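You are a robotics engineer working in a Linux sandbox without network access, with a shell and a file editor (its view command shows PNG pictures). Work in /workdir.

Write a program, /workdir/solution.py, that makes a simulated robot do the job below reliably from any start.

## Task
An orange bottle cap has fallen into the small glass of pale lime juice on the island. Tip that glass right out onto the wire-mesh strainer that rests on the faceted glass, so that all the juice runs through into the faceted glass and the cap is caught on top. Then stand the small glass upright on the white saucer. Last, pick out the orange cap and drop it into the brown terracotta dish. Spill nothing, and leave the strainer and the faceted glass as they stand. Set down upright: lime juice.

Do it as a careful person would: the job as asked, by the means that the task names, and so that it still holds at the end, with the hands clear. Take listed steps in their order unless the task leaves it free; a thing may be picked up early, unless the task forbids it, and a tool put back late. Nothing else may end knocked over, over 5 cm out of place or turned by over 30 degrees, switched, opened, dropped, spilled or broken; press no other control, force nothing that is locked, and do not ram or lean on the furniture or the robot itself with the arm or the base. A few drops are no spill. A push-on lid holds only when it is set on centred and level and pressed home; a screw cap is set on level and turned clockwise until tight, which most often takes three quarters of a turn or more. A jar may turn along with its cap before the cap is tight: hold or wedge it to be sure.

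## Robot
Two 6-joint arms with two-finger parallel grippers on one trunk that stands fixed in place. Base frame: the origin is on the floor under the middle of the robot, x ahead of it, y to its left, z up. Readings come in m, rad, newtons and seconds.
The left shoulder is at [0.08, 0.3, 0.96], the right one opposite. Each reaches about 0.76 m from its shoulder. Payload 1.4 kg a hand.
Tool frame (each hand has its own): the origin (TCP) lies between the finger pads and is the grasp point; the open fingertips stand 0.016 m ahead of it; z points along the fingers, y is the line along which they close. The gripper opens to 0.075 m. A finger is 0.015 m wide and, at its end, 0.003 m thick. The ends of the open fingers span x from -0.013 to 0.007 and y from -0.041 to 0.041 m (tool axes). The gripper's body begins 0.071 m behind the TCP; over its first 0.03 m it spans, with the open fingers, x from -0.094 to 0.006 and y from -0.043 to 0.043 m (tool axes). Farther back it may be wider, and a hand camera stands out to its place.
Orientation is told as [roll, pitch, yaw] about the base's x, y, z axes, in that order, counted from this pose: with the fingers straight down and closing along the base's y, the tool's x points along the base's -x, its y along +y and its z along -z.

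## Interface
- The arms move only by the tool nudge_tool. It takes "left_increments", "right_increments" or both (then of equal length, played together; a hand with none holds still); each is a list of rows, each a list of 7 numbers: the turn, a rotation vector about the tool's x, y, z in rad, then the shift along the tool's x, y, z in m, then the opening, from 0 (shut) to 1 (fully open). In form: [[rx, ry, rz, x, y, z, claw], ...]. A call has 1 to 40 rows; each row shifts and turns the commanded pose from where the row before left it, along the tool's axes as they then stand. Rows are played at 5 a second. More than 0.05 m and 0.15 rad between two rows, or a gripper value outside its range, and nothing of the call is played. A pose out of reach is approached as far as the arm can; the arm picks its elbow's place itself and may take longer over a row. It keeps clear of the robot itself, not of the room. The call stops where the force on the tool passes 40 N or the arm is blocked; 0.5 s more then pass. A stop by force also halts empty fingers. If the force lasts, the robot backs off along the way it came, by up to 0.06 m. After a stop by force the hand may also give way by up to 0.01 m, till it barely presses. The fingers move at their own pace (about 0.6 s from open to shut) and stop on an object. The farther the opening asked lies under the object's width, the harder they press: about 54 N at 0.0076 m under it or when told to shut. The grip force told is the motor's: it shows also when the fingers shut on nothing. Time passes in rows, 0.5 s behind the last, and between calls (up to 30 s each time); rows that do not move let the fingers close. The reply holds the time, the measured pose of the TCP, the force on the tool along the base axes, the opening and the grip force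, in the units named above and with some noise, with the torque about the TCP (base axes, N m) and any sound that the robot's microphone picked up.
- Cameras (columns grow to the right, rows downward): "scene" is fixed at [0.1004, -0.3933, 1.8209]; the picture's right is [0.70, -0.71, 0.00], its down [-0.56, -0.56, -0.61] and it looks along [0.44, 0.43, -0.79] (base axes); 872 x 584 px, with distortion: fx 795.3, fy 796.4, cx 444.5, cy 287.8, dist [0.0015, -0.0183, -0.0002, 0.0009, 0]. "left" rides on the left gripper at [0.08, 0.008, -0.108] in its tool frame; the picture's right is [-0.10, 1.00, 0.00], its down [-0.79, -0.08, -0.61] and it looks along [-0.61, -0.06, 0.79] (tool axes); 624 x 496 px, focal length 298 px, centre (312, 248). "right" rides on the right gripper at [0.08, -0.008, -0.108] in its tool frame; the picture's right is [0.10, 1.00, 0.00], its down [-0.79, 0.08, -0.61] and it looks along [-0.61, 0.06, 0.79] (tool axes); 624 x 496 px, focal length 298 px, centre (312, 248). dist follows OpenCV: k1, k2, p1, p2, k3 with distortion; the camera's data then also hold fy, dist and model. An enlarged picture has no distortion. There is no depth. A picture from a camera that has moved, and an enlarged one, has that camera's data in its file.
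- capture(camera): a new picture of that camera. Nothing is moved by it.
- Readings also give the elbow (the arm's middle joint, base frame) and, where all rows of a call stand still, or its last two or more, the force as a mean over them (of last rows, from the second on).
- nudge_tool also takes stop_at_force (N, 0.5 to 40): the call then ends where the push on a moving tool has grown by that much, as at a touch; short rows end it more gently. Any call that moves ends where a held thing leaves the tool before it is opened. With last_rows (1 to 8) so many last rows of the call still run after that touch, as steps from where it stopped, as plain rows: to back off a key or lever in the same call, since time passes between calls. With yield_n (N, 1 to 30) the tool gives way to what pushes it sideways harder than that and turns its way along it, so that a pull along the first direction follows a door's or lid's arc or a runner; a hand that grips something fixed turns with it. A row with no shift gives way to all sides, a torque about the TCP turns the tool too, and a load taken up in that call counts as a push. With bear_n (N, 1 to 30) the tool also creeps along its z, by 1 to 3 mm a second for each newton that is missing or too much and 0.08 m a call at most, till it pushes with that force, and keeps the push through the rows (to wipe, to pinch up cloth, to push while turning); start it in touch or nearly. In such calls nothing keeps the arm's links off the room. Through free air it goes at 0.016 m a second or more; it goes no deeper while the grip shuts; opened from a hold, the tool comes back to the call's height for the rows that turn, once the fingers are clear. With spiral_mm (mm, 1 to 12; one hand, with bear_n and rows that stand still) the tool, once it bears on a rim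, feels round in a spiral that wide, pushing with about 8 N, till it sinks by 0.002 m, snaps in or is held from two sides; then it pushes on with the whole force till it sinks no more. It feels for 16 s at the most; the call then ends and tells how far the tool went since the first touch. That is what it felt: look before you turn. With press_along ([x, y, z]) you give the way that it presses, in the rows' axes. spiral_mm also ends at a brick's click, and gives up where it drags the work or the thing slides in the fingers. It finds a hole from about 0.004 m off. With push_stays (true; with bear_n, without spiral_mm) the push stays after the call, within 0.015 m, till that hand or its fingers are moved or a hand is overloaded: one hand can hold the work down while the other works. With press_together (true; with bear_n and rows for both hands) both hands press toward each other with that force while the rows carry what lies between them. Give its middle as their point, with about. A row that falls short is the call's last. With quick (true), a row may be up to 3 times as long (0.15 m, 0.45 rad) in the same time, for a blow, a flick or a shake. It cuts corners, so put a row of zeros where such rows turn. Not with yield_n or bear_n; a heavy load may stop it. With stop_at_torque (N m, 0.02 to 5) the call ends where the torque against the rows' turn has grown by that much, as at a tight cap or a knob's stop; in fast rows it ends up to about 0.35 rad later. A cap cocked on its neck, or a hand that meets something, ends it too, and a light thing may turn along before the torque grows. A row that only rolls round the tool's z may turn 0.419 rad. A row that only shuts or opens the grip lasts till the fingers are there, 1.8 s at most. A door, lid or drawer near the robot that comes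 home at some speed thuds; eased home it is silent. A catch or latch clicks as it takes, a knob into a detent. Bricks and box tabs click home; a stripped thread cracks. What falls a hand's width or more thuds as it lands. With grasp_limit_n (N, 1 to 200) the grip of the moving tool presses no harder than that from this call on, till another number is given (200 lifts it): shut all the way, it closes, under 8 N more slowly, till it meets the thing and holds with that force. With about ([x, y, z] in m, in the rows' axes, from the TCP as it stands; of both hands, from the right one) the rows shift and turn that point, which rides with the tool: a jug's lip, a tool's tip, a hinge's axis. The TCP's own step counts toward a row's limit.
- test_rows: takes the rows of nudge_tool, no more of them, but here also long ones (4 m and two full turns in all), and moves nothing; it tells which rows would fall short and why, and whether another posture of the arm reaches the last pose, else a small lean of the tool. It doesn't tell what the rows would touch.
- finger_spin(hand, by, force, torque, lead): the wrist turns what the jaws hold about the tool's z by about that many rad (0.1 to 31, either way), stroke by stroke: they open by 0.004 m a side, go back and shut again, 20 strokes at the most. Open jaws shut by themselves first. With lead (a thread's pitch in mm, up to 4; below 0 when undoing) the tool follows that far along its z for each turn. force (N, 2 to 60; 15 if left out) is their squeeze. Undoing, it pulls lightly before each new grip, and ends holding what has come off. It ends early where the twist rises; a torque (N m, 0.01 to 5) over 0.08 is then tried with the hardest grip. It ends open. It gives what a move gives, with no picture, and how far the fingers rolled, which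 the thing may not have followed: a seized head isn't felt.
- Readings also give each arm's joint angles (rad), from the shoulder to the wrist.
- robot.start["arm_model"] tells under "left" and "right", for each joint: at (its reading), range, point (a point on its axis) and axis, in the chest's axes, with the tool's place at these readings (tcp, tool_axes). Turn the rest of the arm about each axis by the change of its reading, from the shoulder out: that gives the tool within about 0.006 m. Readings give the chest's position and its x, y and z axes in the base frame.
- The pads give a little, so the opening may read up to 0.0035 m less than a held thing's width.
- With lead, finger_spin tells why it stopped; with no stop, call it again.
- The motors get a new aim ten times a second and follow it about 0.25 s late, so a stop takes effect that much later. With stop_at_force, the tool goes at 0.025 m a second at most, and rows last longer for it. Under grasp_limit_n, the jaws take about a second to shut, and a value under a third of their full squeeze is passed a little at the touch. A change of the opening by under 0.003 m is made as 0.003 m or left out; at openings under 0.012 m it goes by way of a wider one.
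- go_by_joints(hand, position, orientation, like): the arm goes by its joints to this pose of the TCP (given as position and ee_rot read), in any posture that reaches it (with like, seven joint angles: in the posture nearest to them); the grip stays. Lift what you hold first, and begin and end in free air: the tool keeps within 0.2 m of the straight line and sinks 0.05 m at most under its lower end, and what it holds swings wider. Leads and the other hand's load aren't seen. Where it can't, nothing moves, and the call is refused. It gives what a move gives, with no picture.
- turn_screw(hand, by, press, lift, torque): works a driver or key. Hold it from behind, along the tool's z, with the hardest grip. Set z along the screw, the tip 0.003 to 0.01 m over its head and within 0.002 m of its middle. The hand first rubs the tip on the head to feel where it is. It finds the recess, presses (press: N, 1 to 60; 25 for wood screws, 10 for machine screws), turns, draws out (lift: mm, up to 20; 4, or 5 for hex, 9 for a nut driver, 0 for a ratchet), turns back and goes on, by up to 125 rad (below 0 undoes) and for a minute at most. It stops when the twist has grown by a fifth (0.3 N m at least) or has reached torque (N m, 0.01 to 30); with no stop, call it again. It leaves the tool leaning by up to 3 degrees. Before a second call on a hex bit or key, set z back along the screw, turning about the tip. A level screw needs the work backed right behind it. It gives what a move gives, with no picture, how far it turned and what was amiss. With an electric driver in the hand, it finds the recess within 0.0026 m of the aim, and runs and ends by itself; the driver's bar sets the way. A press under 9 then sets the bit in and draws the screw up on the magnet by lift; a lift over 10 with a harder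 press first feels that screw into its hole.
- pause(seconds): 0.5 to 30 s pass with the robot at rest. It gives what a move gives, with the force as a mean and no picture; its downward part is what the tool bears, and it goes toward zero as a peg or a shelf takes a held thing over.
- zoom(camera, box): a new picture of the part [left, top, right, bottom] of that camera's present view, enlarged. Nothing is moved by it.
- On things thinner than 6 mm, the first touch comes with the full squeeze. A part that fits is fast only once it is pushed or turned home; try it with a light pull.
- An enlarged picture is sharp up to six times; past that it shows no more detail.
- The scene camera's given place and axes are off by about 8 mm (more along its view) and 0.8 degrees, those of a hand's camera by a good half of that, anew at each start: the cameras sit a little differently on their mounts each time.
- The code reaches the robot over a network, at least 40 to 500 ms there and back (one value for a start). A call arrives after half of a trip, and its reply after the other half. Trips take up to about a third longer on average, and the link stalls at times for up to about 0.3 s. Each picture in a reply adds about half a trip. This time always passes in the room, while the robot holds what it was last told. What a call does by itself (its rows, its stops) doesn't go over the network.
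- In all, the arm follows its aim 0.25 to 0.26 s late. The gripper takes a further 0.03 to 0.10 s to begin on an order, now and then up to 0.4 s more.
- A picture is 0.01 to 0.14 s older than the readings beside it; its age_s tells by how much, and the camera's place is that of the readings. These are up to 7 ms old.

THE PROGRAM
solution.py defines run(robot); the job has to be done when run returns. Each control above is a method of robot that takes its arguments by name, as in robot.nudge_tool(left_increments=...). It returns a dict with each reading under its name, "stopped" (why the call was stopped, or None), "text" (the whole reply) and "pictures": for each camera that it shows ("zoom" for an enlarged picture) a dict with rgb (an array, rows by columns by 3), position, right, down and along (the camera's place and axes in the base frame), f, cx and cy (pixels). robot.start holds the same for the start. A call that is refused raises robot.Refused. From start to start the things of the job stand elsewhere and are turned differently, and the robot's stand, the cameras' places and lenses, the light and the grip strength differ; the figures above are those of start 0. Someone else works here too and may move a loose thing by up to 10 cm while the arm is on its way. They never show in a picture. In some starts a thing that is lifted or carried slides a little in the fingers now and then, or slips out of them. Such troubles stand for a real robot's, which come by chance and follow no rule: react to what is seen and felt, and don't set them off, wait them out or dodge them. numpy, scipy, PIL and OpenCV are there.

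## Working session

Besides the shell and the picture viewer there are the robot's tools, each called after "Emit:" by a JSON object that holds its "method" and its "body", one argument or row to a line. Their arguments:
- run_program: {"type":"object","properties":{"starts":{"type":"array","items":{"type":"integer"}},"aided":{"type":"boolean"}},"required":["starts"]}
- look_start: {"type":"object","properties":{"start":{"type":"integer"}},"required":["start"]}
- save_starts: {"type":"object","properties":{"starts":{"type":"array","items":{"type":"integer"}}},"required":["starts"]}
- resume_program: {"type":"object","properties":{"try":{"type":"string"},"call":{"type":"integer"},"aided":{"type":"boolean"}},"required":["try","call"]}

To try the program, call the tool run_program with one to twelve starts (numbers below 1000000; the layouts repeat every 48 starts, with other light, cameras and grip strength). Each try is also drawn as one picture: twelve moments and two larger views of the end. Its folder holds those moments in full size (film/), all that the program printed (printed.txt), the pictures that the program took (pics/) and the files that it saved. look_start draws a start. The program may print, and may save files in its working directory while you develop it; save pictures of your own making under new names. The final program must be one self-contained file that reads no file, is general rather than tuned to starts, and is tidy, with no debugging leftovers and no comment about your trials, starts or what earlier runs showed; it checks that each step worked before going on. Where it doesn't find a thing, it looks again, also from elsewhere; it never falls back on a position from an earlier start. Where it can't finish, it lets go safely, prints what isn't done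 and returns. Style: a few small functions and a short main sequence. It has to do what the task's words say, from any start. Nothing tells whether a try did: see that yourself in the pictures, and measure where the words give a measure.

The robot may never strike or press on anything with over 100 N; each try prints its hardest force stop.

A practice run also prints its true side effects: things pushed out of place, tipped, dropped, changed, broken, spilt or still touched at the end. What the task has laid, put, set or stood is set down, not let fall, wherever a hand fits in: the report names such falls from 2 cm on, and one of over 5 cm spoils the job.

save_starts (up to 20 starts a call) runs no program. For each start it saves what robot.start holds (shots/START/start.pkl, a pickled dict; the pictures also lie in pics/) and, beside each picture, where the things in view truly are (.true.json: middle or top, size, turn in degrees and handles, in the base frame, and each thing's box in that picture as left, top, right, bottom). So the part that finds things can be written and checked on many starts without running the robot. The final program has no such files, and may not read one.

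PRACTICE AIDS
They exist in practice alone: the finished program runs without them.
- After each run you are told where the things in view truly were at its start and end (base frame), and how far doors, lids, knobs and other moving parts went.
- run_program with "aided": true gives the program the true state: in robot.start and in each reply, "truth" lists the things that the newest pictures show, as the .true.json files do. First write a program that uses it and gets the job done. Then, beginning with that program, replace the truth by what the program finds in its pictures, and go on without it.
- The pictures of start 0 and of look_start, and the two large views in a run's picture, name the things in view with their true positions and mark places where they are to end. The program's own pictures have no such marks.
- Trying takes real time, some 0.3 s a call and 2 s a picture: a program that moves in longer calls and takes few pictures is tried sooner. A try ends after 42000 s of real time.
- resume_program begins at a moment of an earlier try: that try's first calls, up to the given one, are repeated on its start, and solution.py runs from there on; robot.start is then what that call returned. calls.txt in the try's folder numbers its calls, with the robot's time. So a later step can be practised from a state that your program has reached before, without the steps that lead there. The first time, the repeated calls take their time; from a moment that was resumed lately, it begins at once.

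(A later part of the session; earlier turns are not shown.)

```bash
cd /workdir/src && ls -la && cat build.sh && wc -l *.py && cat f_glass.py
```

```text
total 172
drwxr-xr-x  2 agent agent  4096 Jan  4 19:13 .
drwxr-xr-x 21 agent agent  4096 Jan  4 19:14 ..
-rw-r--r--  1 agent agent  1941 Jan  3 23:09 a_geom.py
-rw-r--r--  1 agent agent  7864 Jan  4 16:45 b_arm.py
-rw-r--r--  1 agent agent    79 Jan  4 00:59 body1.py
-rw-r--r--  1 agent agent   311 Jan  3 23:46 body2.py
-rw-r--r--  1 agent agent   349 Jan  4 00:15 body3.py
-rw-r--r--  1 agent agent   366 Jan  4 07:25 body4.py
-rw-r--r--  1 agent agent    66 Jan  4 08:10 body5.py
-rw-r--r--  1 agent agent   121 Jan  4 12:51 body9.py
-rw-r--r--  1 agent agent   237 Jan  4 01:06 build.sh
-rw-r--r--  1 agent agent  8443 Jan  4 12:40 c_view.py
-rw-r--r--  1 agent agent  9087 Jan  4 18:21 d_work.py
-rw-r--r--  1 agent agent  4573 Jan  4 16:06 dbg.py
-rw-r--r--  1 agent agent     0 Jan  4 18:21 dbg.txt
-rw-r--r--  1 agent agent   851 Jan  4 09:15 drop.py
-rw-r--r--  1 agent agent 10429 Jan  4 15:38 e_look.py
-rw-r--r--  1 agent agent   438 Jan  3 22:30 ed.py
-rw-r--r--  1 agent agent  9799 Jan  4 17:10 f_glass.py
-rw-r--r--  1 agent agent   676 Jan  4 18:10 fall.py
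-rw-r--r--  1 agent agent 10228 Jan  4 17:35 g_cap.py
-rw-r--r--  1 agent agent  5870 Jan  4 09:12 h_fallen.py
-rw-r--r--  1 agent agent   685 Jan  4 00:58 loop.py
-rw-r--r--  1 agent agent  1477 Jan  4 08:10 mkres.py
-rw-r--r--  1 agent agent   612 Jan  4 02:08 moved.py
-rw-r--r--  1 agent agent   120 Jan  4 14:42 only3.py
-rw-r--r--  1 agent agent   640 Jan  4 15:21 peek.py
-rw-r--r--  1 agent agent  1172 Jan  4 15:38 peek2.py
-rw-r--r--  1 agent agent   101 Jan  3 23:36 res17.txt
-rw-r--r--  1 agent agent   379 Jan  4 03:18 slip.py
-rw-r--r--  1 agent agent  2091 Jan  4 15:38 z_main.py
cd /workdir/src; cat [a-z]_*.py > ../dev/sol.py
if [ "$1" = clean ]; then cp ../dev/sol.py ../solution.py; else cat ../dev/sol.py dbg.py $1 > ../solution.py; fi
python3 -c "import runpy; runpy.run_path(\"../solution.py\")" && echo built
   70 a_geom.py
  158 b_arm.py
    2 body1.py
    8 body2.py
   12 body3.py
    5 body4.py
    2 body5.py
    3 body9.py
  150 c_view.py
  174 d_work.py
   62 dbg.py
   17 drop.py
  214 e_look.py
    6 ed.py
  230 f_glass.py
   11 fall.py
  217 g_cap.py
  105 h_fallen.py
   14 loop.py
   20 mkres.py
   10 moved.py
    5 only3.py
    7 peek.py
   31 peek2.py
    9 slip.py
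   66 z_main.py
 1608 total
# ------------------------------------------------------------------ the glass

HOLDS = [Hold(pitch * DEG, height) for pitch, height in
         [(10, 0.033), (15, 0.033), (5, 0.033), (20, 0.033), (40, 0.033), (35, 0.036), (45, 0.036),
          (31, 0.045), (28, 0.052), (25, 0.058), (23, 0.062), (20, 0.063), (42, 0.059)]]
# With the hand tipped up, the last hold sets the glass down foot first, and so reaches the farthest.
FOOT_FIRST = Hold(20 * DEG, 0.063, 0.027)
# Ways to pour, best first: the last tilt in degrees, the lip's height over the ring, and how far
# it stays short of the ring's middle.
POURS = [(130, 0.01, 0), (120, 0.01, 0), (120, 0.01, 0.005), (120, 0.016, 0.005), (114, 0.016, 0.005),
         (120, 0.023, 0.006), (114, 0.023, 0.008), (114, 0.032, 0.008)]
RING_HEIGHT = 0.0315  # over the floor of the strainer
GLASS_WIDTH, GLASS_TAPER, GLASS_FORCE = 0.058, 0.05, 25
GLASS_RIM = circles((0.027, 0.0725), count=48)


def way_in(job, foot, hold):
    """Postures from a stand-off to a hold on a glass at `foot`, and last the lifted one."""
    arm = job.arm
    steep, high = max(hold.pitch, min(hold.pitch + 25 * DEG, 35 * DEG) * (hold.height < 0.04)), max(hold.height, 0.048)
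    back, up, pitch = np.transpose([(0.057, high + 0.05, steep), (0.03, high + 0.015, steep), (0, high, steep),
                                    (0, (high + hold.height) / 2, (steep + hold.pitch) / 2),
                                    (0, hold.height, hold.pitch), (0.004, hold.height + 0.02, hold.pitch)])
    aside = span(50 * DEG, 5 * DEG)
    yaw = bearing(foot - arm.base) + aside
    q = arm.solve(placed(np.c_[-back - hold.ahead, 0 * up, up], foot, turn(Z, yaw)), aim(pitch, yaw[:, None]))
    room = job.room(q, ignore=["glass"]).min(1)
    good = (arm.leeway(q).min(1) > 0) & (room > 0.008)
    return q[np.argmax(good + np.minimum(room, 0.02) - 0.01 * abs(aside))] if good.any() else None


def holds_in_reach(job):
    return [hold for hold in HOLDS if way_in(job, job.foot("glass"), hold) is not None]


def take_glass(job, hold, way):
    """The fingers aim only just under the glass's width, so they cannot flick it over if it slips."""
    arm = job.arm
    arm.follow(way[:-1], 0.5)
    arm.settle(way[-2])
    arm.grip(0, GLASS_FORCE)
    if not 0.05 < arm.width < 0.065:
        job.leave_glass()
        raise Trouble("the fingers missed the glass")
    arm.grip(arm.width - 0.003, GLASS_FORCE)
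    job.hold, job.pickup, job.width = hold, way, arm.width
    del job.spots["glass"]
    arm.play([way[-1]], 0.2)
    arm.settle(way[-1], 0.003, 2)


def check_hold(job):
    """The glass tapers toward its rim, so the opening tells if it has slid. If it has, stand it down."""
    arm = job.arm
    slid = (job.width - arm.width) / GLASS_TAPER
    if slid > 0.011:
        arm.settle(arm.raised(arm.q, job.table + min(job.hold.height + slid, 0.064) - arm.pose()[0][2]), 0.004, 2)
        job.leave_glass()
        raise Trouble("the glass slid down in the fingers")


def gauge_hold(job):
    """The present hold on the glass, from where its rim shows in the hand's camera."""
    def rim(x):
        foot, axes = glass_in_hand(Hold(*x.T[:3]))
        return placed(placed(GLASS_RIM, foot + x[..., 3:] * Y, axes), *job.arm.pose())

    expected = np.array([*job.hold, 0])
    view = View(job.arm, job.arm.side).zoom(rim(expected).mean(0), 0.045)
    best, reach = expected + [[0, 0.011, 0.002, 0]], [0.33, 0.017, 0.012, 0]
    for step in (0.001, 0.0004):
        steps = step * np.array([35, 1, 1, 1])
        tries = np.concatenate(best[:, None] + grid(*map(span, reach, steps)))
        points = rim(tries)
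        normals = unit(np.cross(np.gradient(points, axis=1), points - view.place))
        scores = sum(view.contrast(layer, points, normals, step) for layer in LINE_LAYERS)
        best, reach = tries[np.argsort(norm((tries - expected) * [0.1, 3, 5, 0]) - scores)[:20]], steps
    return Hold(*best[0, :3])


def set_down(job, way):
    """Lower the held glass along the way in, let go, and draw the hand back."""
    arm = job.arm
    arm.lower(way[-1], arm.raised(way[-2], -0.002))
    job.leave_glass()
    arm.grip(OPEN)
    arm.play(way[-3::-1], 0.5)


def stand_glass(job, way):
    set_down(job, way)
    locate(job, "glass")
    job.loose = False


def way_to_edge(job, toward):
    """The way in to a free place for the held glass, where it can also be taken in the lowest hold."""
    for foot in free_places(job, toward):
        ways = [way_in(job, foot, hold) for hold in (job.hold, HOLDS[0])]
        if all(way is not None for way in ways):
            return ways[0]
    return job.pickup


def put_aside(job):
    way = way_to_edge(job, job.arm.pose(job.pickup[-1])[0])
    travel(job, way[-1])
    stand_glass(job, way)


def fetch_glass(job, suits):
    """Get the glass into a hold that suits what comes next, setting it aside to change holds."""
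    for _ in range(4):
        if job.hold:
            check_hold(job)
            if suits(job.hold):
                return
            put_aside(job)
        holds = holds_in_reach(job)
        if not holds or not any(map(suits, HOLDS)):
            break
        hold = next(filter(suits, holds), holds[0])
        take_glass(job, hold, approach(job, "glass", lambda: way_in(job, job.foot("glass"), hold)))
    raise Trouble("the glass cannot be taken in a suitable hold")


def plan_pour(job, hold, pours):
    """Postures that tip the glass about its lip, held low over the strainer, and last a raised one."""
    arm, ring = job.arm, job.floor("strainer") + RING_HEIGHT * Z
    toward, lip_side = grid(span(np.pi, 6 * DEG), span(120 * DEG, 6 * DEG)).T[..., None]
    lip_to_tcp = [-hold.ahead, 0, hold.height] - turn(Z, lip_side) @ GLASS_RIM[0]
    for most, lift, nearer in pours:
        tilts = np.r_[20, 40, 55, 68, 80, 92, np.linspace(100, most, 4), most]
        heights = lift + np.interp(tilts, [20, 40, 55, 75, 90, 110], [0.08, 0.05, 0.03, 0.012, 0.003, 0])
        heights[-1] += 0.025
        backs = np.interp(tilts, [55, 100], [0.01, 0.017 + 0.15 * lift])
        lips = placed(np.c_[-backs, 0 * backs, heights], ring - nearer * unit(ring - arm.base), turn(Z, toward[:, 0]))
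        glass = turn(Z, toward) @ turn(Y, tilts * DEG) @ turn(Z, -lip_side)
        q = arm.solve(lips + (glass @ lip_to_tcp[..., None])[..., 0], glass @ aim(hold.pitch))
        q = q[arm.leeway(q).min(1) > 0]
        if len(q):
            hand, load = (job.room(q, held, ignore=["glass"], width=GLASS_WIDTH).min(1) for held in (None, hold))
            good = (hand > 0.009) & (load > 0.005)
            if good.any():
                ease = 0.03 * np.minimum(arm.leeway(q).min(1), 0.3) - 0.003 * norm(q[:, 0] - arm.q)
                return q[np.argmax(good + np.minimum(hand, 0.03) + ease)]
    return None


def pour_rank(job):
    """The place in POURS of the best pour that the arm can do."""
    if job.hold or holds_in_reach(job):
        for rank, pour in enumerate(POURS):
            if any(plan_pour(job, hold, [pour]) is not None for hold in HOLDS[:3]):
                return rank
    return len(POURS) + 2


def poise(job, pours):
    """Tilt the glass over the strainer, short of pouring, and plan anew if it has slid on the way."""
    def mouth(hold):
        return placed(THINGS["glass"].height * Z, *glass_in_hand(hold))

    for _ in range(4):
        pour = approach(job, "strainer", lambda: plan_pour(job, job.hold, pours))
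        job.arm.follow(pour[:2], 0.35)
        hold = gauge_hold(job)
        if norm(mouth(hold) - mouth(job.hold)) < 0.005:
            return pour
        job.hold = hold
        job.arm.play(pour[:1], 0.35)
    raise Trouble("the glass keeps sliding in the fingers")


def tip_out(job):
    if not job.hold:
        choose_arm(job, lambda: -pour_rank(job), 2)
    arm, rank = job.arm, max(pour_rank(job), 1)
    fetch_glass(job, lambda hold: plan_pour(job, hold, POURS[:rank + 1]) is not None)
    travel(job, way_to_edge(job, job.foot("strainer"))[-1])
    check_hold(job)
    pour = poise(job, POURS[:rank + 3])
    arm.follow(pour[1:6], 0.2)
    arm.follow(pour[5:-1], 0.15)
    arm.robot.pause(seconds=3)
    job.emptied = True
    arm.play(pour[-1:], 0.2)
    arm.play(pour[1::-1], 0.6)


def strain_juice(job):
    if not job.emptied:
        tip_out(job)
    withdraw(job)
    arm = job.arm
    if cap_near(View(arm, "scene"), job.floor("strainer") + CAP_RADIUS * Z) is None:
        if (View(arm, arm.side).zoom(arm.pose()[0], 0.035).layers["orange"] > 1).mean() > 0.02:
            job.emptied = False
            raise Trouble("the cap is still in the glass")
        print("The cap is not to be seen on the strainer.")


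def way_to_saucer(job, hold):
    """The way down to the saucer's middle or, at full stretch, to a little short of it."""
    floor = job.floor("saucer")
    hold, shorts = (FOOT_FIRST, np.linspace(0, 0.028, 8)) if hold == HOLDS[-1] else (hold, [0, 0.005])
    ways = (way_in(job, floor - short * unit(floor - job.arm.base), hold) for short in shorts)
    return next((way[::-1] for way in ways if way is not None), None)


def stand_on_saucer(job):
    def suits(hold):
        return way_to_saucer(job, hold) is not None

    def worth():
        able = bool(holds_in_reach(job)) and any(map(suits, HOLDS))
        return able - max(norm(job.floor("saucer") - job.arm.base), 0.7)

    if job.hold and not suits(job.hold):
        put_aside(job)
    if not job.hold:
        choose_arm(job, worth, 0.025)
    fetch_glass(job, suits)
    stand_glass(job, approach(job, "saucer", lambda: way_to_saucer(job, job.hold))[::-1])
    locate(job, "saucer")
    if norm(job.spots["glass"] - job.spots["saucer"]) > 0.03:
        job.loose = True
        raise Trouble("the glass does not stand in the middle of the saucer")
```

```bash
cd /workdir/src && sh build.sh clean; cat a_geom.py b_arm.py c_view.py d_work.py
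```

```text
built
"""Strain the lime juice, stand its glass on the saucer and put the bottle cap in the dish."""
from collections import namedtuple

import cv2
import numpy as np
from scipy.optimize import least_squares
from scipy.spatial.transform import Rotation


class Trouble(Exception):
    """A step did not go as planned."""


# ------------------------------------------------------------------ geometry

X, Y, Z = np.eye(3)
DEG = np.pi / 180


def norm(v):
    return np.linalg.norm(v, axis=-1)


def unit(v):
    return v / norm(v)[..., None]


def span(reach, step):
    count = round(reach / step)
    return np.arange(-count, count + 1) * step


def grid(*values):
    return np.stack(np.meshgrid(*values, indexing="ij"), -1).reshape(-1, len(values))


def turn(axis, angle=1.0):
    vector = np.multiply.outer(angle, axis)
    return Rotation.from_rotvec(vector.reshape(-1, 3)).as_matrix().reshape(vector.shape + (3,))


def aim(pitch, yaw=0.0):
    """Tool axes with the fingers pointing `pitch` below level and closing sideways."""
    return turn(Z, yaw) @ turn(Y, np.pi / 2 + pitch)


def bearing(v):
    return np.arctan2(v[..., 1], v[..., 0])


def placed(points, position, axes):
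    return position[..., None, :] + points @ axes.swapaxes(-1, -2)


def circles(*rings, count=180):
    """Points on level circles, each given as (radius, height)."""
    around = turn(Z, np.arange(count) * 2 * np.pi / count)
    return np.concatenate([around @ [radius, 0, height] for radius, height in rings])


def optimise(worth, guess, spread):
    """The highest worth and its parameters, found by a narrowing random search."""
    random, best = np.random.default_rng(0), np.array([guess])
    for scale in np.geomspace(1, 0.015, 18):
        tries = np.vstack([best, random.normal(random.choice(best, 1200), scale * np.array(spread))])
        values = worth(tries)
        best = tries[np.argsort(-values)[:30]]
    return values.max(), best[0]


# ------------------------------------------------------------------ the arms

BASES = {"left": np.array([0.06, 0.3, 0.96]), "right": np.array([0.06, -0.3, 0.96])}
SHOULDER, UPPER, FORE, BEND, LINK, HAND, CRANK = 0.02, 0.264, 0.2522, 0.2402, 0.0738, 0.1667, 0.044
LOWEST = np.array([-1.4, -1.3, 0.5, -1.4, -1.35, -2.0])
HIGHEST = np.array([1.4, 1.9, 2.92, 1.4, 1.35, 2.0])
FRICTION = np.array([0.0033, 0.011, 0.006, 0.0055, 0.0035, 0.004])
BACKLASH = np.array([0.002, 0, 0, 0, 0.001, 0.002])
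SAG = np.array([0, 0.008, 0.004, 0.005, 0, 0])
OPEN = 0.075
# A finger from its tip to its root, in tool axes: z, the x of its sloping edge, its thickness.
FINGER = [(0.015, -0.006, 0.003), (0.007, -0.012, 0.004), (0.0, -0.018, 0.006), (-0.006, -0.024, 0.0075),
          (-0.012, -0.03, 0.009), (-0.018, -0.036, 0.011), (-0.024, -0.042, 0.013), (-0.035, -0.053, 0.018),
          (-0.05, -0.094, 0.025), (-0.068, -0.094, 0.026)]

# What the readings get wrong, and how large each part tends to be.
Errors = namedtuple("Errors", "joints stand hand_shift hand_turn scene_shift scene_turn")
USUAL_ERRORS = Errors(np.array([0.7, 1, 1, 3, 1.5, 2.5]) * DEG, np.array([0.005, 0.005, 0.001]),
                      np.full(3, 0.005), np.full(3, 0.006), np.full(3, 0.015), np.full(3, 0.012))
NO_ERRORS = Errors(*(0 * part for part in USUAL_ERRORS))


def forward(q):
    """TCP, tool axes, elbow, wrist and wrist axes for joint angles, from the arm's base."""
    q = np.moveaxis(q, -1, 0)
    plane = turn(Z, q[0])
    elbow = SHOULDER * plane[..., 0] + UPPER * (plane @ turn(Y, q[1]))[..., 2]
    wrist = elbow + FORE * (plane @ turn(Y, q[1] + q[2] - BEND))[..., 2]
    link = plane @ turn(Y, q[1] + q[2] + q[3])
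    axes = link @ turn(X, q[4]) @ turn(Z, q[5])
    return wrist + LINK * link[..., 2] + axes @ [CRANK, 0, HAND], axes, elbow, wrist, link


def inverse(position, axes):
    knuckle = position - axes @ [CRANK, 0, HAND]
    swing = bearing(knuckle)
    local = turn(Z, -swing) @ axes
    slope = np.arctan2(-local[..., 2, 2], local[..., 0, 2]) + np.pi / 2
    rest = turn(Y, -slope) @ local
    out = norm(knuckle[..., :2]) - SHOULDER - LINK * np.sin(slope)
    up = knuckle[..., 2] - LINK * np.cos(slope)
    fold = np.arccos(np.clip((out**2 + up**2 - UPPER**2 - FORE**2) / (2 * UPPER * FORE), -1, 1))
    lean = np.arctan2(out, up) - np.arctan2(FORE * np.sin(fold), UPPER + FORE * np.cos(fold))
    return np.stack([swing, lean, fold + BEND, slope - lean - fold - BEND,
                     np.arctan2(-rest[..., 1, 2], rest[..., 2, 2]),
                     np.arctan2(-rest[..., 0, 1], rest[..., 0, 0])], -1)


def tool_pose(q, base, errors):
    position, axes = forward(q)[:2]
    stand = turn(errors.stand)
    return base + position @ stand.T, stand @ axes


def hand_balls():
    """The shut hand and its camera as balls in tool axes: x, y, z, radius, and the side it opens to."""
    fingers = [(x, side * thick, z, 0, side) for z, edge, thick in FINGER
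               for x in np.linspace(edge, 0.006, int(-edge / 0.014) + 2) for side in (-1, 1)]
    palm = grid(np.linspace(-0.09, 0.002, 5), span(0.04, 0.02), [-0.076], [0.012], [0])
    wrist = grid([-CRANK], [0], [-0.11, -0.14, -0.17], [0.033], [0])
    stalk = grid(np.linspace(0, 0.065, 5), [0], [-0.12], [0.008], [0])
    return np.vstack([fingers, palm, wrist, stalk, (-0.084, 0, -0.1, 0.012, 0), (0.087, 0, -0.118, 0.02, 0)])


class Arm:
    """One arm, steered by its true joint angles: the readings plus the calibrated errors."""

    def __init__(self, robot, side):
        self.robot, self.side, self.base = robot, side, BASES[side]
        self.errors = NO_ERRORS
        self.rest = np.array([np.sign(self.base[1]), -0.35, 1.6, 1.25, 0, 0])
        self.heading = np.zeros(6)  # the way each joint was last driven, from -1 to 1
        self.slack = np.zeros(6)    # where each motor stands in its backlash, from -1 to 1
        self.lag = np.zeros(6)      # how far the joints have fallen behind their commands
        self.opening = OPEN
        self.read(robot.start)

    def read(self, reply):
        axes = Rotation.from_euler("xyz", reply[self.side + "_ee_rot"]).as_matrix() * [-1, 1, -1]
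        self.motors = inverse(reply[self.side + "_position"] - self.base, axes)
        self.width, self.squeeze = reply[self.side + "_width"], reply[self.side + "_grip_force"]

    @property
    def q(self):
        slopes = np.cumsum(self.motors) - self.motors[0]
        return self.motors + self.errors.joints + SAG * np.sin(slopes) - BACKLASH * self.slack

    def pose(self, q=None):
        return tool_pose(self.q if q is None else q, self.base, self.errors)

    def solve(self, position, axes):
        stand = turn(self.errors.stand)
        return inverse((position - self.base) @ stand, stand.T @ axes)

    def leeway(self, q):
        """How far the joints are from their limits; below zero a pose is out of reach."""
        motors = q - self.errors.joints
        return np.minimum(motors - LOWEST, HIGHEST - motors).min(-1)

    def play(self, waypoints, speed=1.0):
        """Move the joints evenly through the waypoints, driving them past their friction."""
        path = [self.q]
        for q in waypoints:
            position, axes = forward(np.linspace(path[-1], q, 21))[:2]
            turns = Rotation.from_matrix(axes[:-1].swapaxes(1, 2) @ axes[1:]).magnitude()
            rows = 20 / speed * max(norm(np.diff(position, axis=0)).max() / 0.03, turns.max() / 0.1)
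            path += list(np.linspace(path[-1], q, int(rows) + 2)[1:])
        path = np.array(path) + self.motors - self.q
        headings = [self.heading]
        for step in np.diff(path, axis=0):
            headings.append(np.clip(headings[-1] + step / 0.0015, -1, 1))
        self.heading = headings[-1]
        position, axes = forward(path + FRICTION * headings)[:2]
        turns = Rotation.from_matrix(axes[:-1].swapaxes(1, 2) @ axes[1:]).as_rotvec()
        self.send(np.c_[turns, np.einsum("nij,ni->nj", axes[:-1], np.diff(position, axis=0))])
        self.lag = self.lag + path[-1] - self.motors
        for step in np.diff([*path[:-1], self.motors], axis=0):
            self.slack = np.clip(self.slack + step / BACKLASH.max(), -1, 1)

    def send(self, rows, **options):
        rows = np.c_[rows, np.full(len(rows), self.opening / OPEN)].tolist()
        for first in range(0, len(rows), 40):
            reply = self.robot.nudge_tool(**{self.side + "_increments": rows[first:first + 40]}, **options)
            self.read(reply)
            if reply["stopped"]:
                raise Trouble(reply["stopped"])

    def follow(self, waypoints, speed):
        """Go on from the first waypoint, making up half of the lag at each of the others."""
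        for last, q in zip(waypoints, waypoints[1:]):
            self.play([q + (self.q - last) / 2], speed)

    def miss(self, q):
        return norm(self.pose(q)[0] - self.pose()[0])

    def settle(self, q, within=0.0015, tries=5):
        for _ in range(tries):
            if self.miss(q) > within:
                self.play([self.q + (q - self.q) * np.clip(self.miss(q) / 0.01, 0.55, 1)], 0.4)

    def lower(self, start, q):
        """Sink gently to a posture, and ease off again if something holds the hand up."""
        before = self.lag
        self.follow([start, q], 0.17)
        if self.miss(q) < 0.007:
            self.settle(q, tries=2)
        if self.miss(q) > 0.0025 and self.miss(self.q + self.lag - before) > 0.007:
            self.play([self.q - 0.7 * (self.lag - before)], 0.3)

    def raised(self, q, height):
        """A posture lifted from the shoulder alone, which is in reach even at full stretch."""
        return q - np.eye(6)[1] * height / norm(forward(q)[0][:2])

    def grip(self, opening, force=200):
        self.opening = opening
        self.send(np.zeros((3, 6)), grasp_limit_n=force)


# ------------------------------------------------------------------ pictures

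# Each thing: its radius and height, those of its hollow's floor, the layer of a picture in which
# it stands out, and the points whose outline is looked for, counted from the middle of its top.
Thing = namedtuple("Thing", "radius height bore floor layer shape")
THINGS = {
    "saucer": Thing(0.075, 0.019, 0.04, 0.006, "white", circles((0.0749, 0))),
    "strainer": Thing(0.045, 0.089, 0.03, 0.0615, "dark", circles((0.0407, 0))),
    "glass": Thing(0.03, 0.0715, 0.02, 0.006, "dark", circles((0.0275, 0))),
    "dish": Thing(0.047, 0.036, 0.037, 0.006, "brown", circles((0.0455, 0.0025), (0.047, 0), (0.041, -0.035))),
}
LINE_LAYERS = "dark", "light", "warm"
BEARINGS = span(np.pi, 0.5 * DEG)
FINGERTIPS = np.array([[0.006, -0.039, 0.015], [0.006, 0.039, 0.015]])
HANDLE = np.array([(x, side * (0.0046 + 0.025 * x), 0.003)
                   for x in np.linspace(0.056, 0.136, 14) for side in (-1, 1)])


class View:
    """A picture and the calibrated pose of its camera."""

    def __init__(self, arm, camera, box=None):
        reply = arm.robot.zoom(camera=camera, box=box) if box else arm.robot.capture(camera=camera)
        self.arm, self.camera = arm, camera
        self.data = reply["pictures"]["zoom" if box else camera]
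        red, green, blue = np.moveaxis(self.data["rgb"].astype(np.float32), -1, 0)
        self.size = np.array(red.shape[::-1])
        self.layers = {"dark": -green / 25, "light": green / 25, "warm": (red - blue) / 10,
                       "white": (blue - 0.85 * red) / 12, "brown": (red - 1.3 * green) / 20,
                       "beige": (2 * red - 1.5 * blue) / 50,
                       "orange": np.minimum((red - 1.3 * green) / 16, (green - 1.1 * blue) / 22)}
        self.mount = np.array(self.data["position"])
        self.mount_axes = np.column_stack([self.data[key] for key in ("right", "down", "along")])
        if camera != "scene":
            position, axes = forward(arm.motors)[:2]
            self.mount, self.mount_axes = (self.mount - arm.base - position) @ axes, axes.T @ self.mount_axes
        self.joints = arm.q - arm.errors.joints
        self.correct(arm.errors)

    def correct(self, errors):
        if self.camera == "scene":
            self.place = self.mount + errors.scene_shift
            self.axes = turn(errors.scene_turn) @ self.mount_axes
        else:
            self.tool = position, axes = tool_pose(self.joints + errors.joints, self.arm.base, errors)
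            self.place = position + axes @ (self.mount + errors.hand_shift)
            self.axes = axes @ turn(errors.hand_turn) @ self.mount_axes

    def local(self, points):
        return (points - self.place) @ self.axes

    def pixels(self, points):
        local, data = self.local(points).astype(np.float32), self.data
        x, y = np.moveaxis(local[..., :2] / np.maximum(local[..., 2:], 0.01), -1, 0)
        if "dist" in data:
            k1, k2, p1, p2, k3 = map(float, data["dist"])
            r2 = np.minimum(x * x + y * y, 2)
            k = 1 + r2 * (k1 + r2 * (k2 + r2 * k3)) + 2 * (p1 * y + p2 * x)
            x, y = x * k + p2 * r2, y * k + p1 * r2
        column, row = data["cx"] + data["f"] * x, data["cy"] + data.get("fy", data["f"]) * y
        return np.stack([column, row], -1).astype(np.float32)

    def ray(self, pixel):
        return unit(self.axes @ [pixel[0] - self.data["cx"], pixel[1] - self.data["cy"], self.data["f"]])

    def level(self, ray, height):
        """Where a ray from the camera comes down to a height."""
        return self.place + ray * (height - self.place[2]) / min(ray[2], -0.01)

    def scale(self, point):
        return self.data["f"] / norm(point - self.place)

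    def shows(self, point):
        pixel = self.pixels(point)
        return (pixel > 0).all() and (pixel < self.size).all() and unit(self.place - point)[2] > 0.2

    def zoom(self, point, radius):
        """A new, enlarged picture of the surroundings of a point."""
        share = np.clip(2 * radius * self.data["f"] / self.local(point)[2] / self.size[1], 1 / 6, 1)
        corner = np.clip(self.pixels(point) - share * self.size / 2, 0, (1 - share) * self.size)
        return View(self.arm, self.camera, [int(v) for v in (*corner, *(corner + share * self.size))])

    def contrast(self, layer, points, normals, step):
        """From 0 to 1, how clearly a thin line or an edge runs through each set of points."""
        scale = self.scale(points.reshape(-1, 3)[::7].mean(0))
        image = cv2.GaussianBlur(self.layers[layer], (0, 0), max(0.6 * step * scale, 0.0005 * scale, 0.5))
        gap = max(0.002 + step / 2, 1.5 / scale) * normals

        def at(offset):
            parts = np.array_split(self.pixels(points + offset), len(points) // 30000 + 1)
            return np.vstack([cv2.remap(image, part, None, cv2.INTER_LINEAR, borderValue=np.nan) for part in parts])

        line = layer in LINE_LAYERS
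        rise = np.fmax(at(0) - np.maximum(at(-gap), at(gap)) if line else at(-gap / 2) - at(gap / 2), 0)
        return (rise / (1 + rise)).mean(-1)

    def grain(self, point, blur):
        """Which way lines and edges run at each pixel, as the cosine and sine of twice their angle."""
        scale = self.scale(point)
        down, right = np.gradient(cv2.GaussianBlur(self.layers["light"], (0, 0), 0.0004 * scale), 1000 / scale)
        field = np.dstack([down**2 - right**2, -2 * down * right]) / (down**2 + right**2 + 0.005)[..., None]
        return cv2.GaussianBlur(field, (0, 0), blur * scale)

    def outline(self, thing, centre):
        """The points of a thing's outline from here, their normals, and the axes of the line of sight."""
        ray = unit(centre - self.place)
        side = unit(np.cross(ray, Z))
        frame = np.array([side, np.cross(ray, side), ray])
        normals = circles((1, 0), count=48) @ frame
        return thing.shape[(thing.shape @ normals.T).argmax(0)], normals, frame

    def glimpse(self, thing, centre):
        """The score of the clearest stretch of a thing's outline, the rest of which may be hidden."""
        outline, normals, _ = self.outline(thing, centre)
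        stretches = np.add.outer(np.arange(len(outline)), np.arange(14)) % len(outline)
        return self.contrast(thing.layer, centre + outline[stretches], normals[stretches], 0.001).max()

    def match(self, thing, centre, reach, depth=0.0):
        """The score and place of a thing's best outline near a centre: within `reach` at the
        same height or, given a `depth`, across the line of sight and that far along it."""
        outline, normals, frame = self.outline(thing, centre)
        stretch = norm(centre - self.place) / thing.radius
        for step in (0.002, 0.0007, 0.0002):
            shifts = grid(span(reach, step), span(reach, step), span(depth, step * stretch))
            centres = centre + (shifts @ frame if depth else shifts)
            scores = self.contrast(thing.layer, centres[:, None] + outline, normals, step)
            centre, reach = centres[scores.argmax()], 1.5 * step
            depth = min(depth, reach * stretch)
        return scores.max(), centre

    def wires(self, rim, angles):
        """How clearly the strainer's handle shows at each bearing from the rim that it rests on."""
        turns = turn(Z, angles)
        return np.max([sum(self.contrast(layer, placed(HANDLE + aside * Y, rim, turns), turns[:, None, :, 1], 0.001)
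                           for layer in ("dark", "light")) for aside in span(0.004, 0.002)], 0)

    def orange_patch(self, point, reach):
        """The corners of the cap-sized orange patch nearest to a point, or None if none is in reach."""
        def offset(hull):
            place = self.level(self.ray(hull.mean(0)), point[2])
            return norm(place - point) if 0.00025 < cv2.contourArea(hull) / self.scale(place)**2 < 0.002 else np.inf

        scale = self.scale(point)
        mask = cv2.GaussianBlur(self.layers["orange"], (0, 0), max(0.0002 * scale, 0.5)) > 1
        mask = cv2.morphologyEx(mask.astype(np.uint8), cv2.MORPH_CLOSE, None, iterations=int(0.0015 * scale) + 1)
        contours = cv2.findContours(mask, cv2.RETR_LIST, cv2.CHAIN_APPROX_SIMPLE)[0]
        hulls = [cv2.convexHull(contour)[:, 0] for contour in contours if len(contour) > 8]
        return min((hull for hull in hulls if offset(hull) < reach), key=offset, default=None)


# ------------------------------------------------------------------ the workplace

USUAL_HEIGHT, SLAB = 0.92, 0.035
# Kinds of posture to look from: near and far, with the wrist straight, bent and rolled.
LOOKOUTS = [(0, -0.2, 1.3, 1.1, 0, -1.5), (0, -0.3, 1.6, 1.2, 0, 0), (0, 0.1, 1.4, 0.6, -0.5, 1.5),
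            (0, 0.6, 0.7, 1.0, 0, 0), (0, 0.8, 0.7, 0.5, 0.6, -1.7), (0, 0.3, 1.7, -0.2, 0.5, -1.7)]
HAND_BALLS = hand_balls()
GLASS_POINTS = circles((0.028, 0.072), (0.029, 0.05), (0.03, 0.025), (0.024, 0), count=12)

# A hold on the glass: the fingers' pitch, their height over its foot, and how far its middle lies ahead.
Hold = namedtuple("Hold", "pitch height ahead", defaults=[0.004])


def beyond(out, up):
    """The distance from a solid, given the distances beyond its side and above its top."""
    return np.where((out > 0) & (up > 0), np.hypot(out, up), np.maximum(out, up))


def glass_in_hand(hold):
    """The foot and the axes of the held glass, in tool axes."""
    axes = aim(hold.pitch).swapaxes(-1, -2)
    return (hold.ahead * axes[..., 0].T - hold.height * axes[..., 2].T).T, axes


class Job:
    """What is known about the island and the things on it, as the working arm measures them."""

    def __init__(self, robot):
        self.arm, self.other_arm = Arm(robot, "right"), Arm(robot, "left")
        self.calibrated = self.emptied = False
        self.table = USUAL_HEIGHT
        self.edge = 0.0, X  # the island's top lies where point @ edge[1] > edge[0]
        self.spots = {}     # where each thing stands, with z = 0
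        self.handle = 0.0   # the bearing of the strainer's handle
        self.scene = None   # the latest view of the island with the glass standing and the hands away
        self.hold = None    # while the glass is held: the hold on it
        self.width = 0.0    # the opening at which the fingers took the glass
        self.loose = False  # the emptied glass has left the fingers and not been seen standing since
        self.cap = None     # while the cap is held: its middle and axis, in tool axes
        self.pickup = None  # the postures by which the held thing was taken
        self.misses = 0     # each miss or slip makes the next pinch on the cap a little deeper

    def swap_arms(self):
        self.arm, self.other_arm = self.other_arm, self.arm

    def leave_glass(self):
        self.spots["glass"], self.hold, self.loose = self.arm.pose()[0] * [1, 1, 0], None, self.emptied

    def foot(self, name):
        on_saucer = name == "glass" and norm(self.spots[name] - self.spots.get("saucer", np.inf)) < 0.04
        return self.spots[name] + (self.table + on_saucer * THINGS["saucer"].floor) * Z

    def top(self, name):
        return self.foot(name) + THINGS[name].height * Z

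    def floor(self, name):
        """The middle of a thing's hollow floor. The strainer's lies a little toward its handle."""
        return self.foot(name) + turn(Z, self.handle) @ [0.0015 * (name == "strainer"), 0, THINGS[name].floor]

    def distance(self, points, ignore=()):
        """From each point to the island or the nearest thing on it. The space under the strainer's
        handle counts as taken, for a hand could not rise from there."""
        gaps = [beyond(self.edge[0] - points @ self.edge[1], points[..., 2] - self.table)]
        for name in self.spots.keys() - set(ignore):
            thing, offset = THINGS[name], points - self.floor(name)
            out, up = norm(offset[..., :2]), offset[..., 2] + thing.floor - thing.height - 0.004
            gaps += [beyond(np.maximum(out - thing.radius, thing.bore - out), up),
                     beyond(out - thing.radius, offset[..., 2])]
        if "strainer" in self.spots:
            along, offset = turn(Z, self.handle)[:, 0], points - self.top("strainer")
            offset[..., 2] = np.maximum(offset[..., 2], 0)
            gaps.append(norm(offset - np.clip(offset @ along, 0.05, 0.136)[..., None] * along) - 0.009)
        return np.min(gaps, 0)

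    def room(self, q, hold=None, cap=None, ignore=(), width=OPEN):
        """The least distance of the hand, the wrist and what is held from their surroundings."""
        balls = HAND_BALLS
        if hold:
            balls = np.vstack([balls, np.pad(placed(GLASS_POINTS, *glass_in_hand(hold)), [(0, 0), (0, 2)])])
        if cap:
            balls = np.vstack([balls, [*cap.middle, 0.019, 0]])
        points = balls[:, :3] + np.multiply.outer(width / 2, np.outer(balls[:, 4], Y))
        hand = self.distance(placed(points, *self.arm.pose(q)), ignore) - balls[:, 3]
        wrist, link = forward(q)[3:]
        motors = placed(grid([0, -0.035, -0.07], [0], [0, LINK]), self.arm.base + wrist, link)
        return np.minimum(hand.min(-1), self.distance(motors).min(-1) - 0.04)


def free_places(job, toward):
    """Places for the load along the island's edge, where the hand fits at any pitch, the best first."""
    (offset, inward), here = job.edge, job.arm.pose(job.pickup[-1])[0]
    along = np.cross(Z, inward)
    places = (offset + 0.085) * inward + np.outer(here @ along + span(0.3, 0.02), along) + job.table * Z
    places = places[job.distance(places + 0.08 * Z) > 0.07]
    return places[np.argsort(norm(places - toward) + 0.5 * norm(places - here))]


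def detours(arm, q):
    """Postures raised, drawn back, stepped aside and pitched from a given one."""
    position, axes = arm.pose(q)
    plane = turn(Z, q[0])
    changes = grid([0, -0.04, -0.12], [0, -0.06, 0.06], [0, 0.012, 0.02, 0.04, 0.08, 0.11, 0.14], [0, -0.3, 0.3])
    found = arm.solve(position + changes[:, :3] @ plane.T, turn(plane[:, 1], changes[:, 3]) @ axes)
    return np.vstack([q, found[arm.leeway(found) > 0]])


def travel(job, goal):
    """Move to a posture along a short, clear way. A load goes slowly: straight up, level across, and
    straight down. The glass is kept upright, so that it lands on its foot if it slips."""
    arm, start = job.arm, job.arm.q
    load = dict(hold=job.hold, cap=job.cap, width=arm.width)
    margin, speed, care = (0.014, 0.35, 4) if job.hold or job.cap else (0.025, 1, 0)
    ends = [(q, job.room(q, **load)) for q in (start, goal)]

    def length(a, b):
        return norm((a - b) * [0.5, 0.4, 0.3, 0.2, 0.15, 0.08])

    def need(away, room):
        """The room asked for grows with the way from an end that has little."""
        return np.minimum(np.interp(away, [0, 0.03], [room, max(room, 0)]) - 0.002 + 0.1 * away, margin)

    def tilt(q):
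        return np.arccos(np.minimum(arm.pose(q)[1][..., 2, :] @ glass_in_hand(job.hold)[1][:, 2], 1))

    def clear(a, b):
        path = np.linspace(a, b, 40)
        good = job.room(path, **load) > np.min([need(length(path, q), room) for q, room in ends], 0)
        if job.hold:
            good &= tilt(path) < max(tilt(start), tilt(goal), 20 * DEG) + 8 * DEG
        return good.all(0)

    outs, ins = detours(arm, start), detours(arm, goal)
    outs, ins = outs[clear(start, outs)], ins[clear(goal, ins)]
    outs, ins = np.repeat(outs, len(ins), 0), np.tile(ins, (len(outs), 1))
    cost = 2 * (tilt(outs) + tilt(ins)) if job.hold else 0
    for a, b, astray in ((start, outs, X + Y), (outs, ins, Z), (ins, goal, X + Y)):
        step = forward(b)[0] - forward(a)[0]
        cost += length(a, b) + norm(step) + care * norm(step * astray)
    for batch in np.array_split(np.argsort(cost), len(cost) // 60 + 1):
        for best in batch[clear(outs[batch], ins[batch])]:
            arm.play([outs[best], ins[best]], speed)
            return arm.settle(goal, 0.003, 3)
    raise Trouble("there is no clear way for the arm")


def viewpoint(job, points, like, freedom=0.12):
    """A posture of the given kind from which the hand's camera looks down on the points."""
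    arm, points = job.arm, np.array(points)[:, None]
    q = np.random.default_rng(0).normal(like, [0.6, freedom, freedom, 0.25, 0.25, 0.25], (6000, 6))
    q[:, [4, 5]] *= -np.sign(arm.base[1])
    position, axes = arm.pose(q)
    lens = position + axes @ [0.08, 0, -0.108]
    sight = points - lens
    right, down, along = np.einsum("knj,nji->ikn", sight, axes @ turn(Y, -37.6 * DEG) @ turn(Z, 90 * DEG))
    framed = (abs(right) + 0.06 < 0.95 * along) & (0.06 - down < 0.8 * along) & (down + 0.03 < -0.1 * along)
    steep = np.interp(-unit(sight)[..., 2], [0.2, 0.65, 0.9], [0, 0.45, 0.6])
    worth = (framed * steep / np.maximum(norm(sight), 0.3)).sum(0)
    safe = ((np.minimum(position, lens)[:, 2] > job.table + 0.16) & (lens[:, 0] > 0.22) & (arm.leeway(q) > 0.03)
            & ((norm((position - points)[..., :2]).min(0) < 0.15) | (norm((position - arm.base)[:, :2]) < 0.5)))
    for posture in q[safe][np.argsort(-worth[safe])]:
        if job.room(posture) > 0.04:
            return posture
    if freedom > 0.5:
        raise Trouble("there is no safe place to look from")
    return viewpoint(job, points[:, 0], like, 2 * freedom)


def withdraw(job):
    """Take the arm out of the scene camera's way."""
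    goal = job.pickup[-1] if job.hold else job.arm.rest
    if job.arm.miss(goal) > 0.01:
        travel(job, goal)
```

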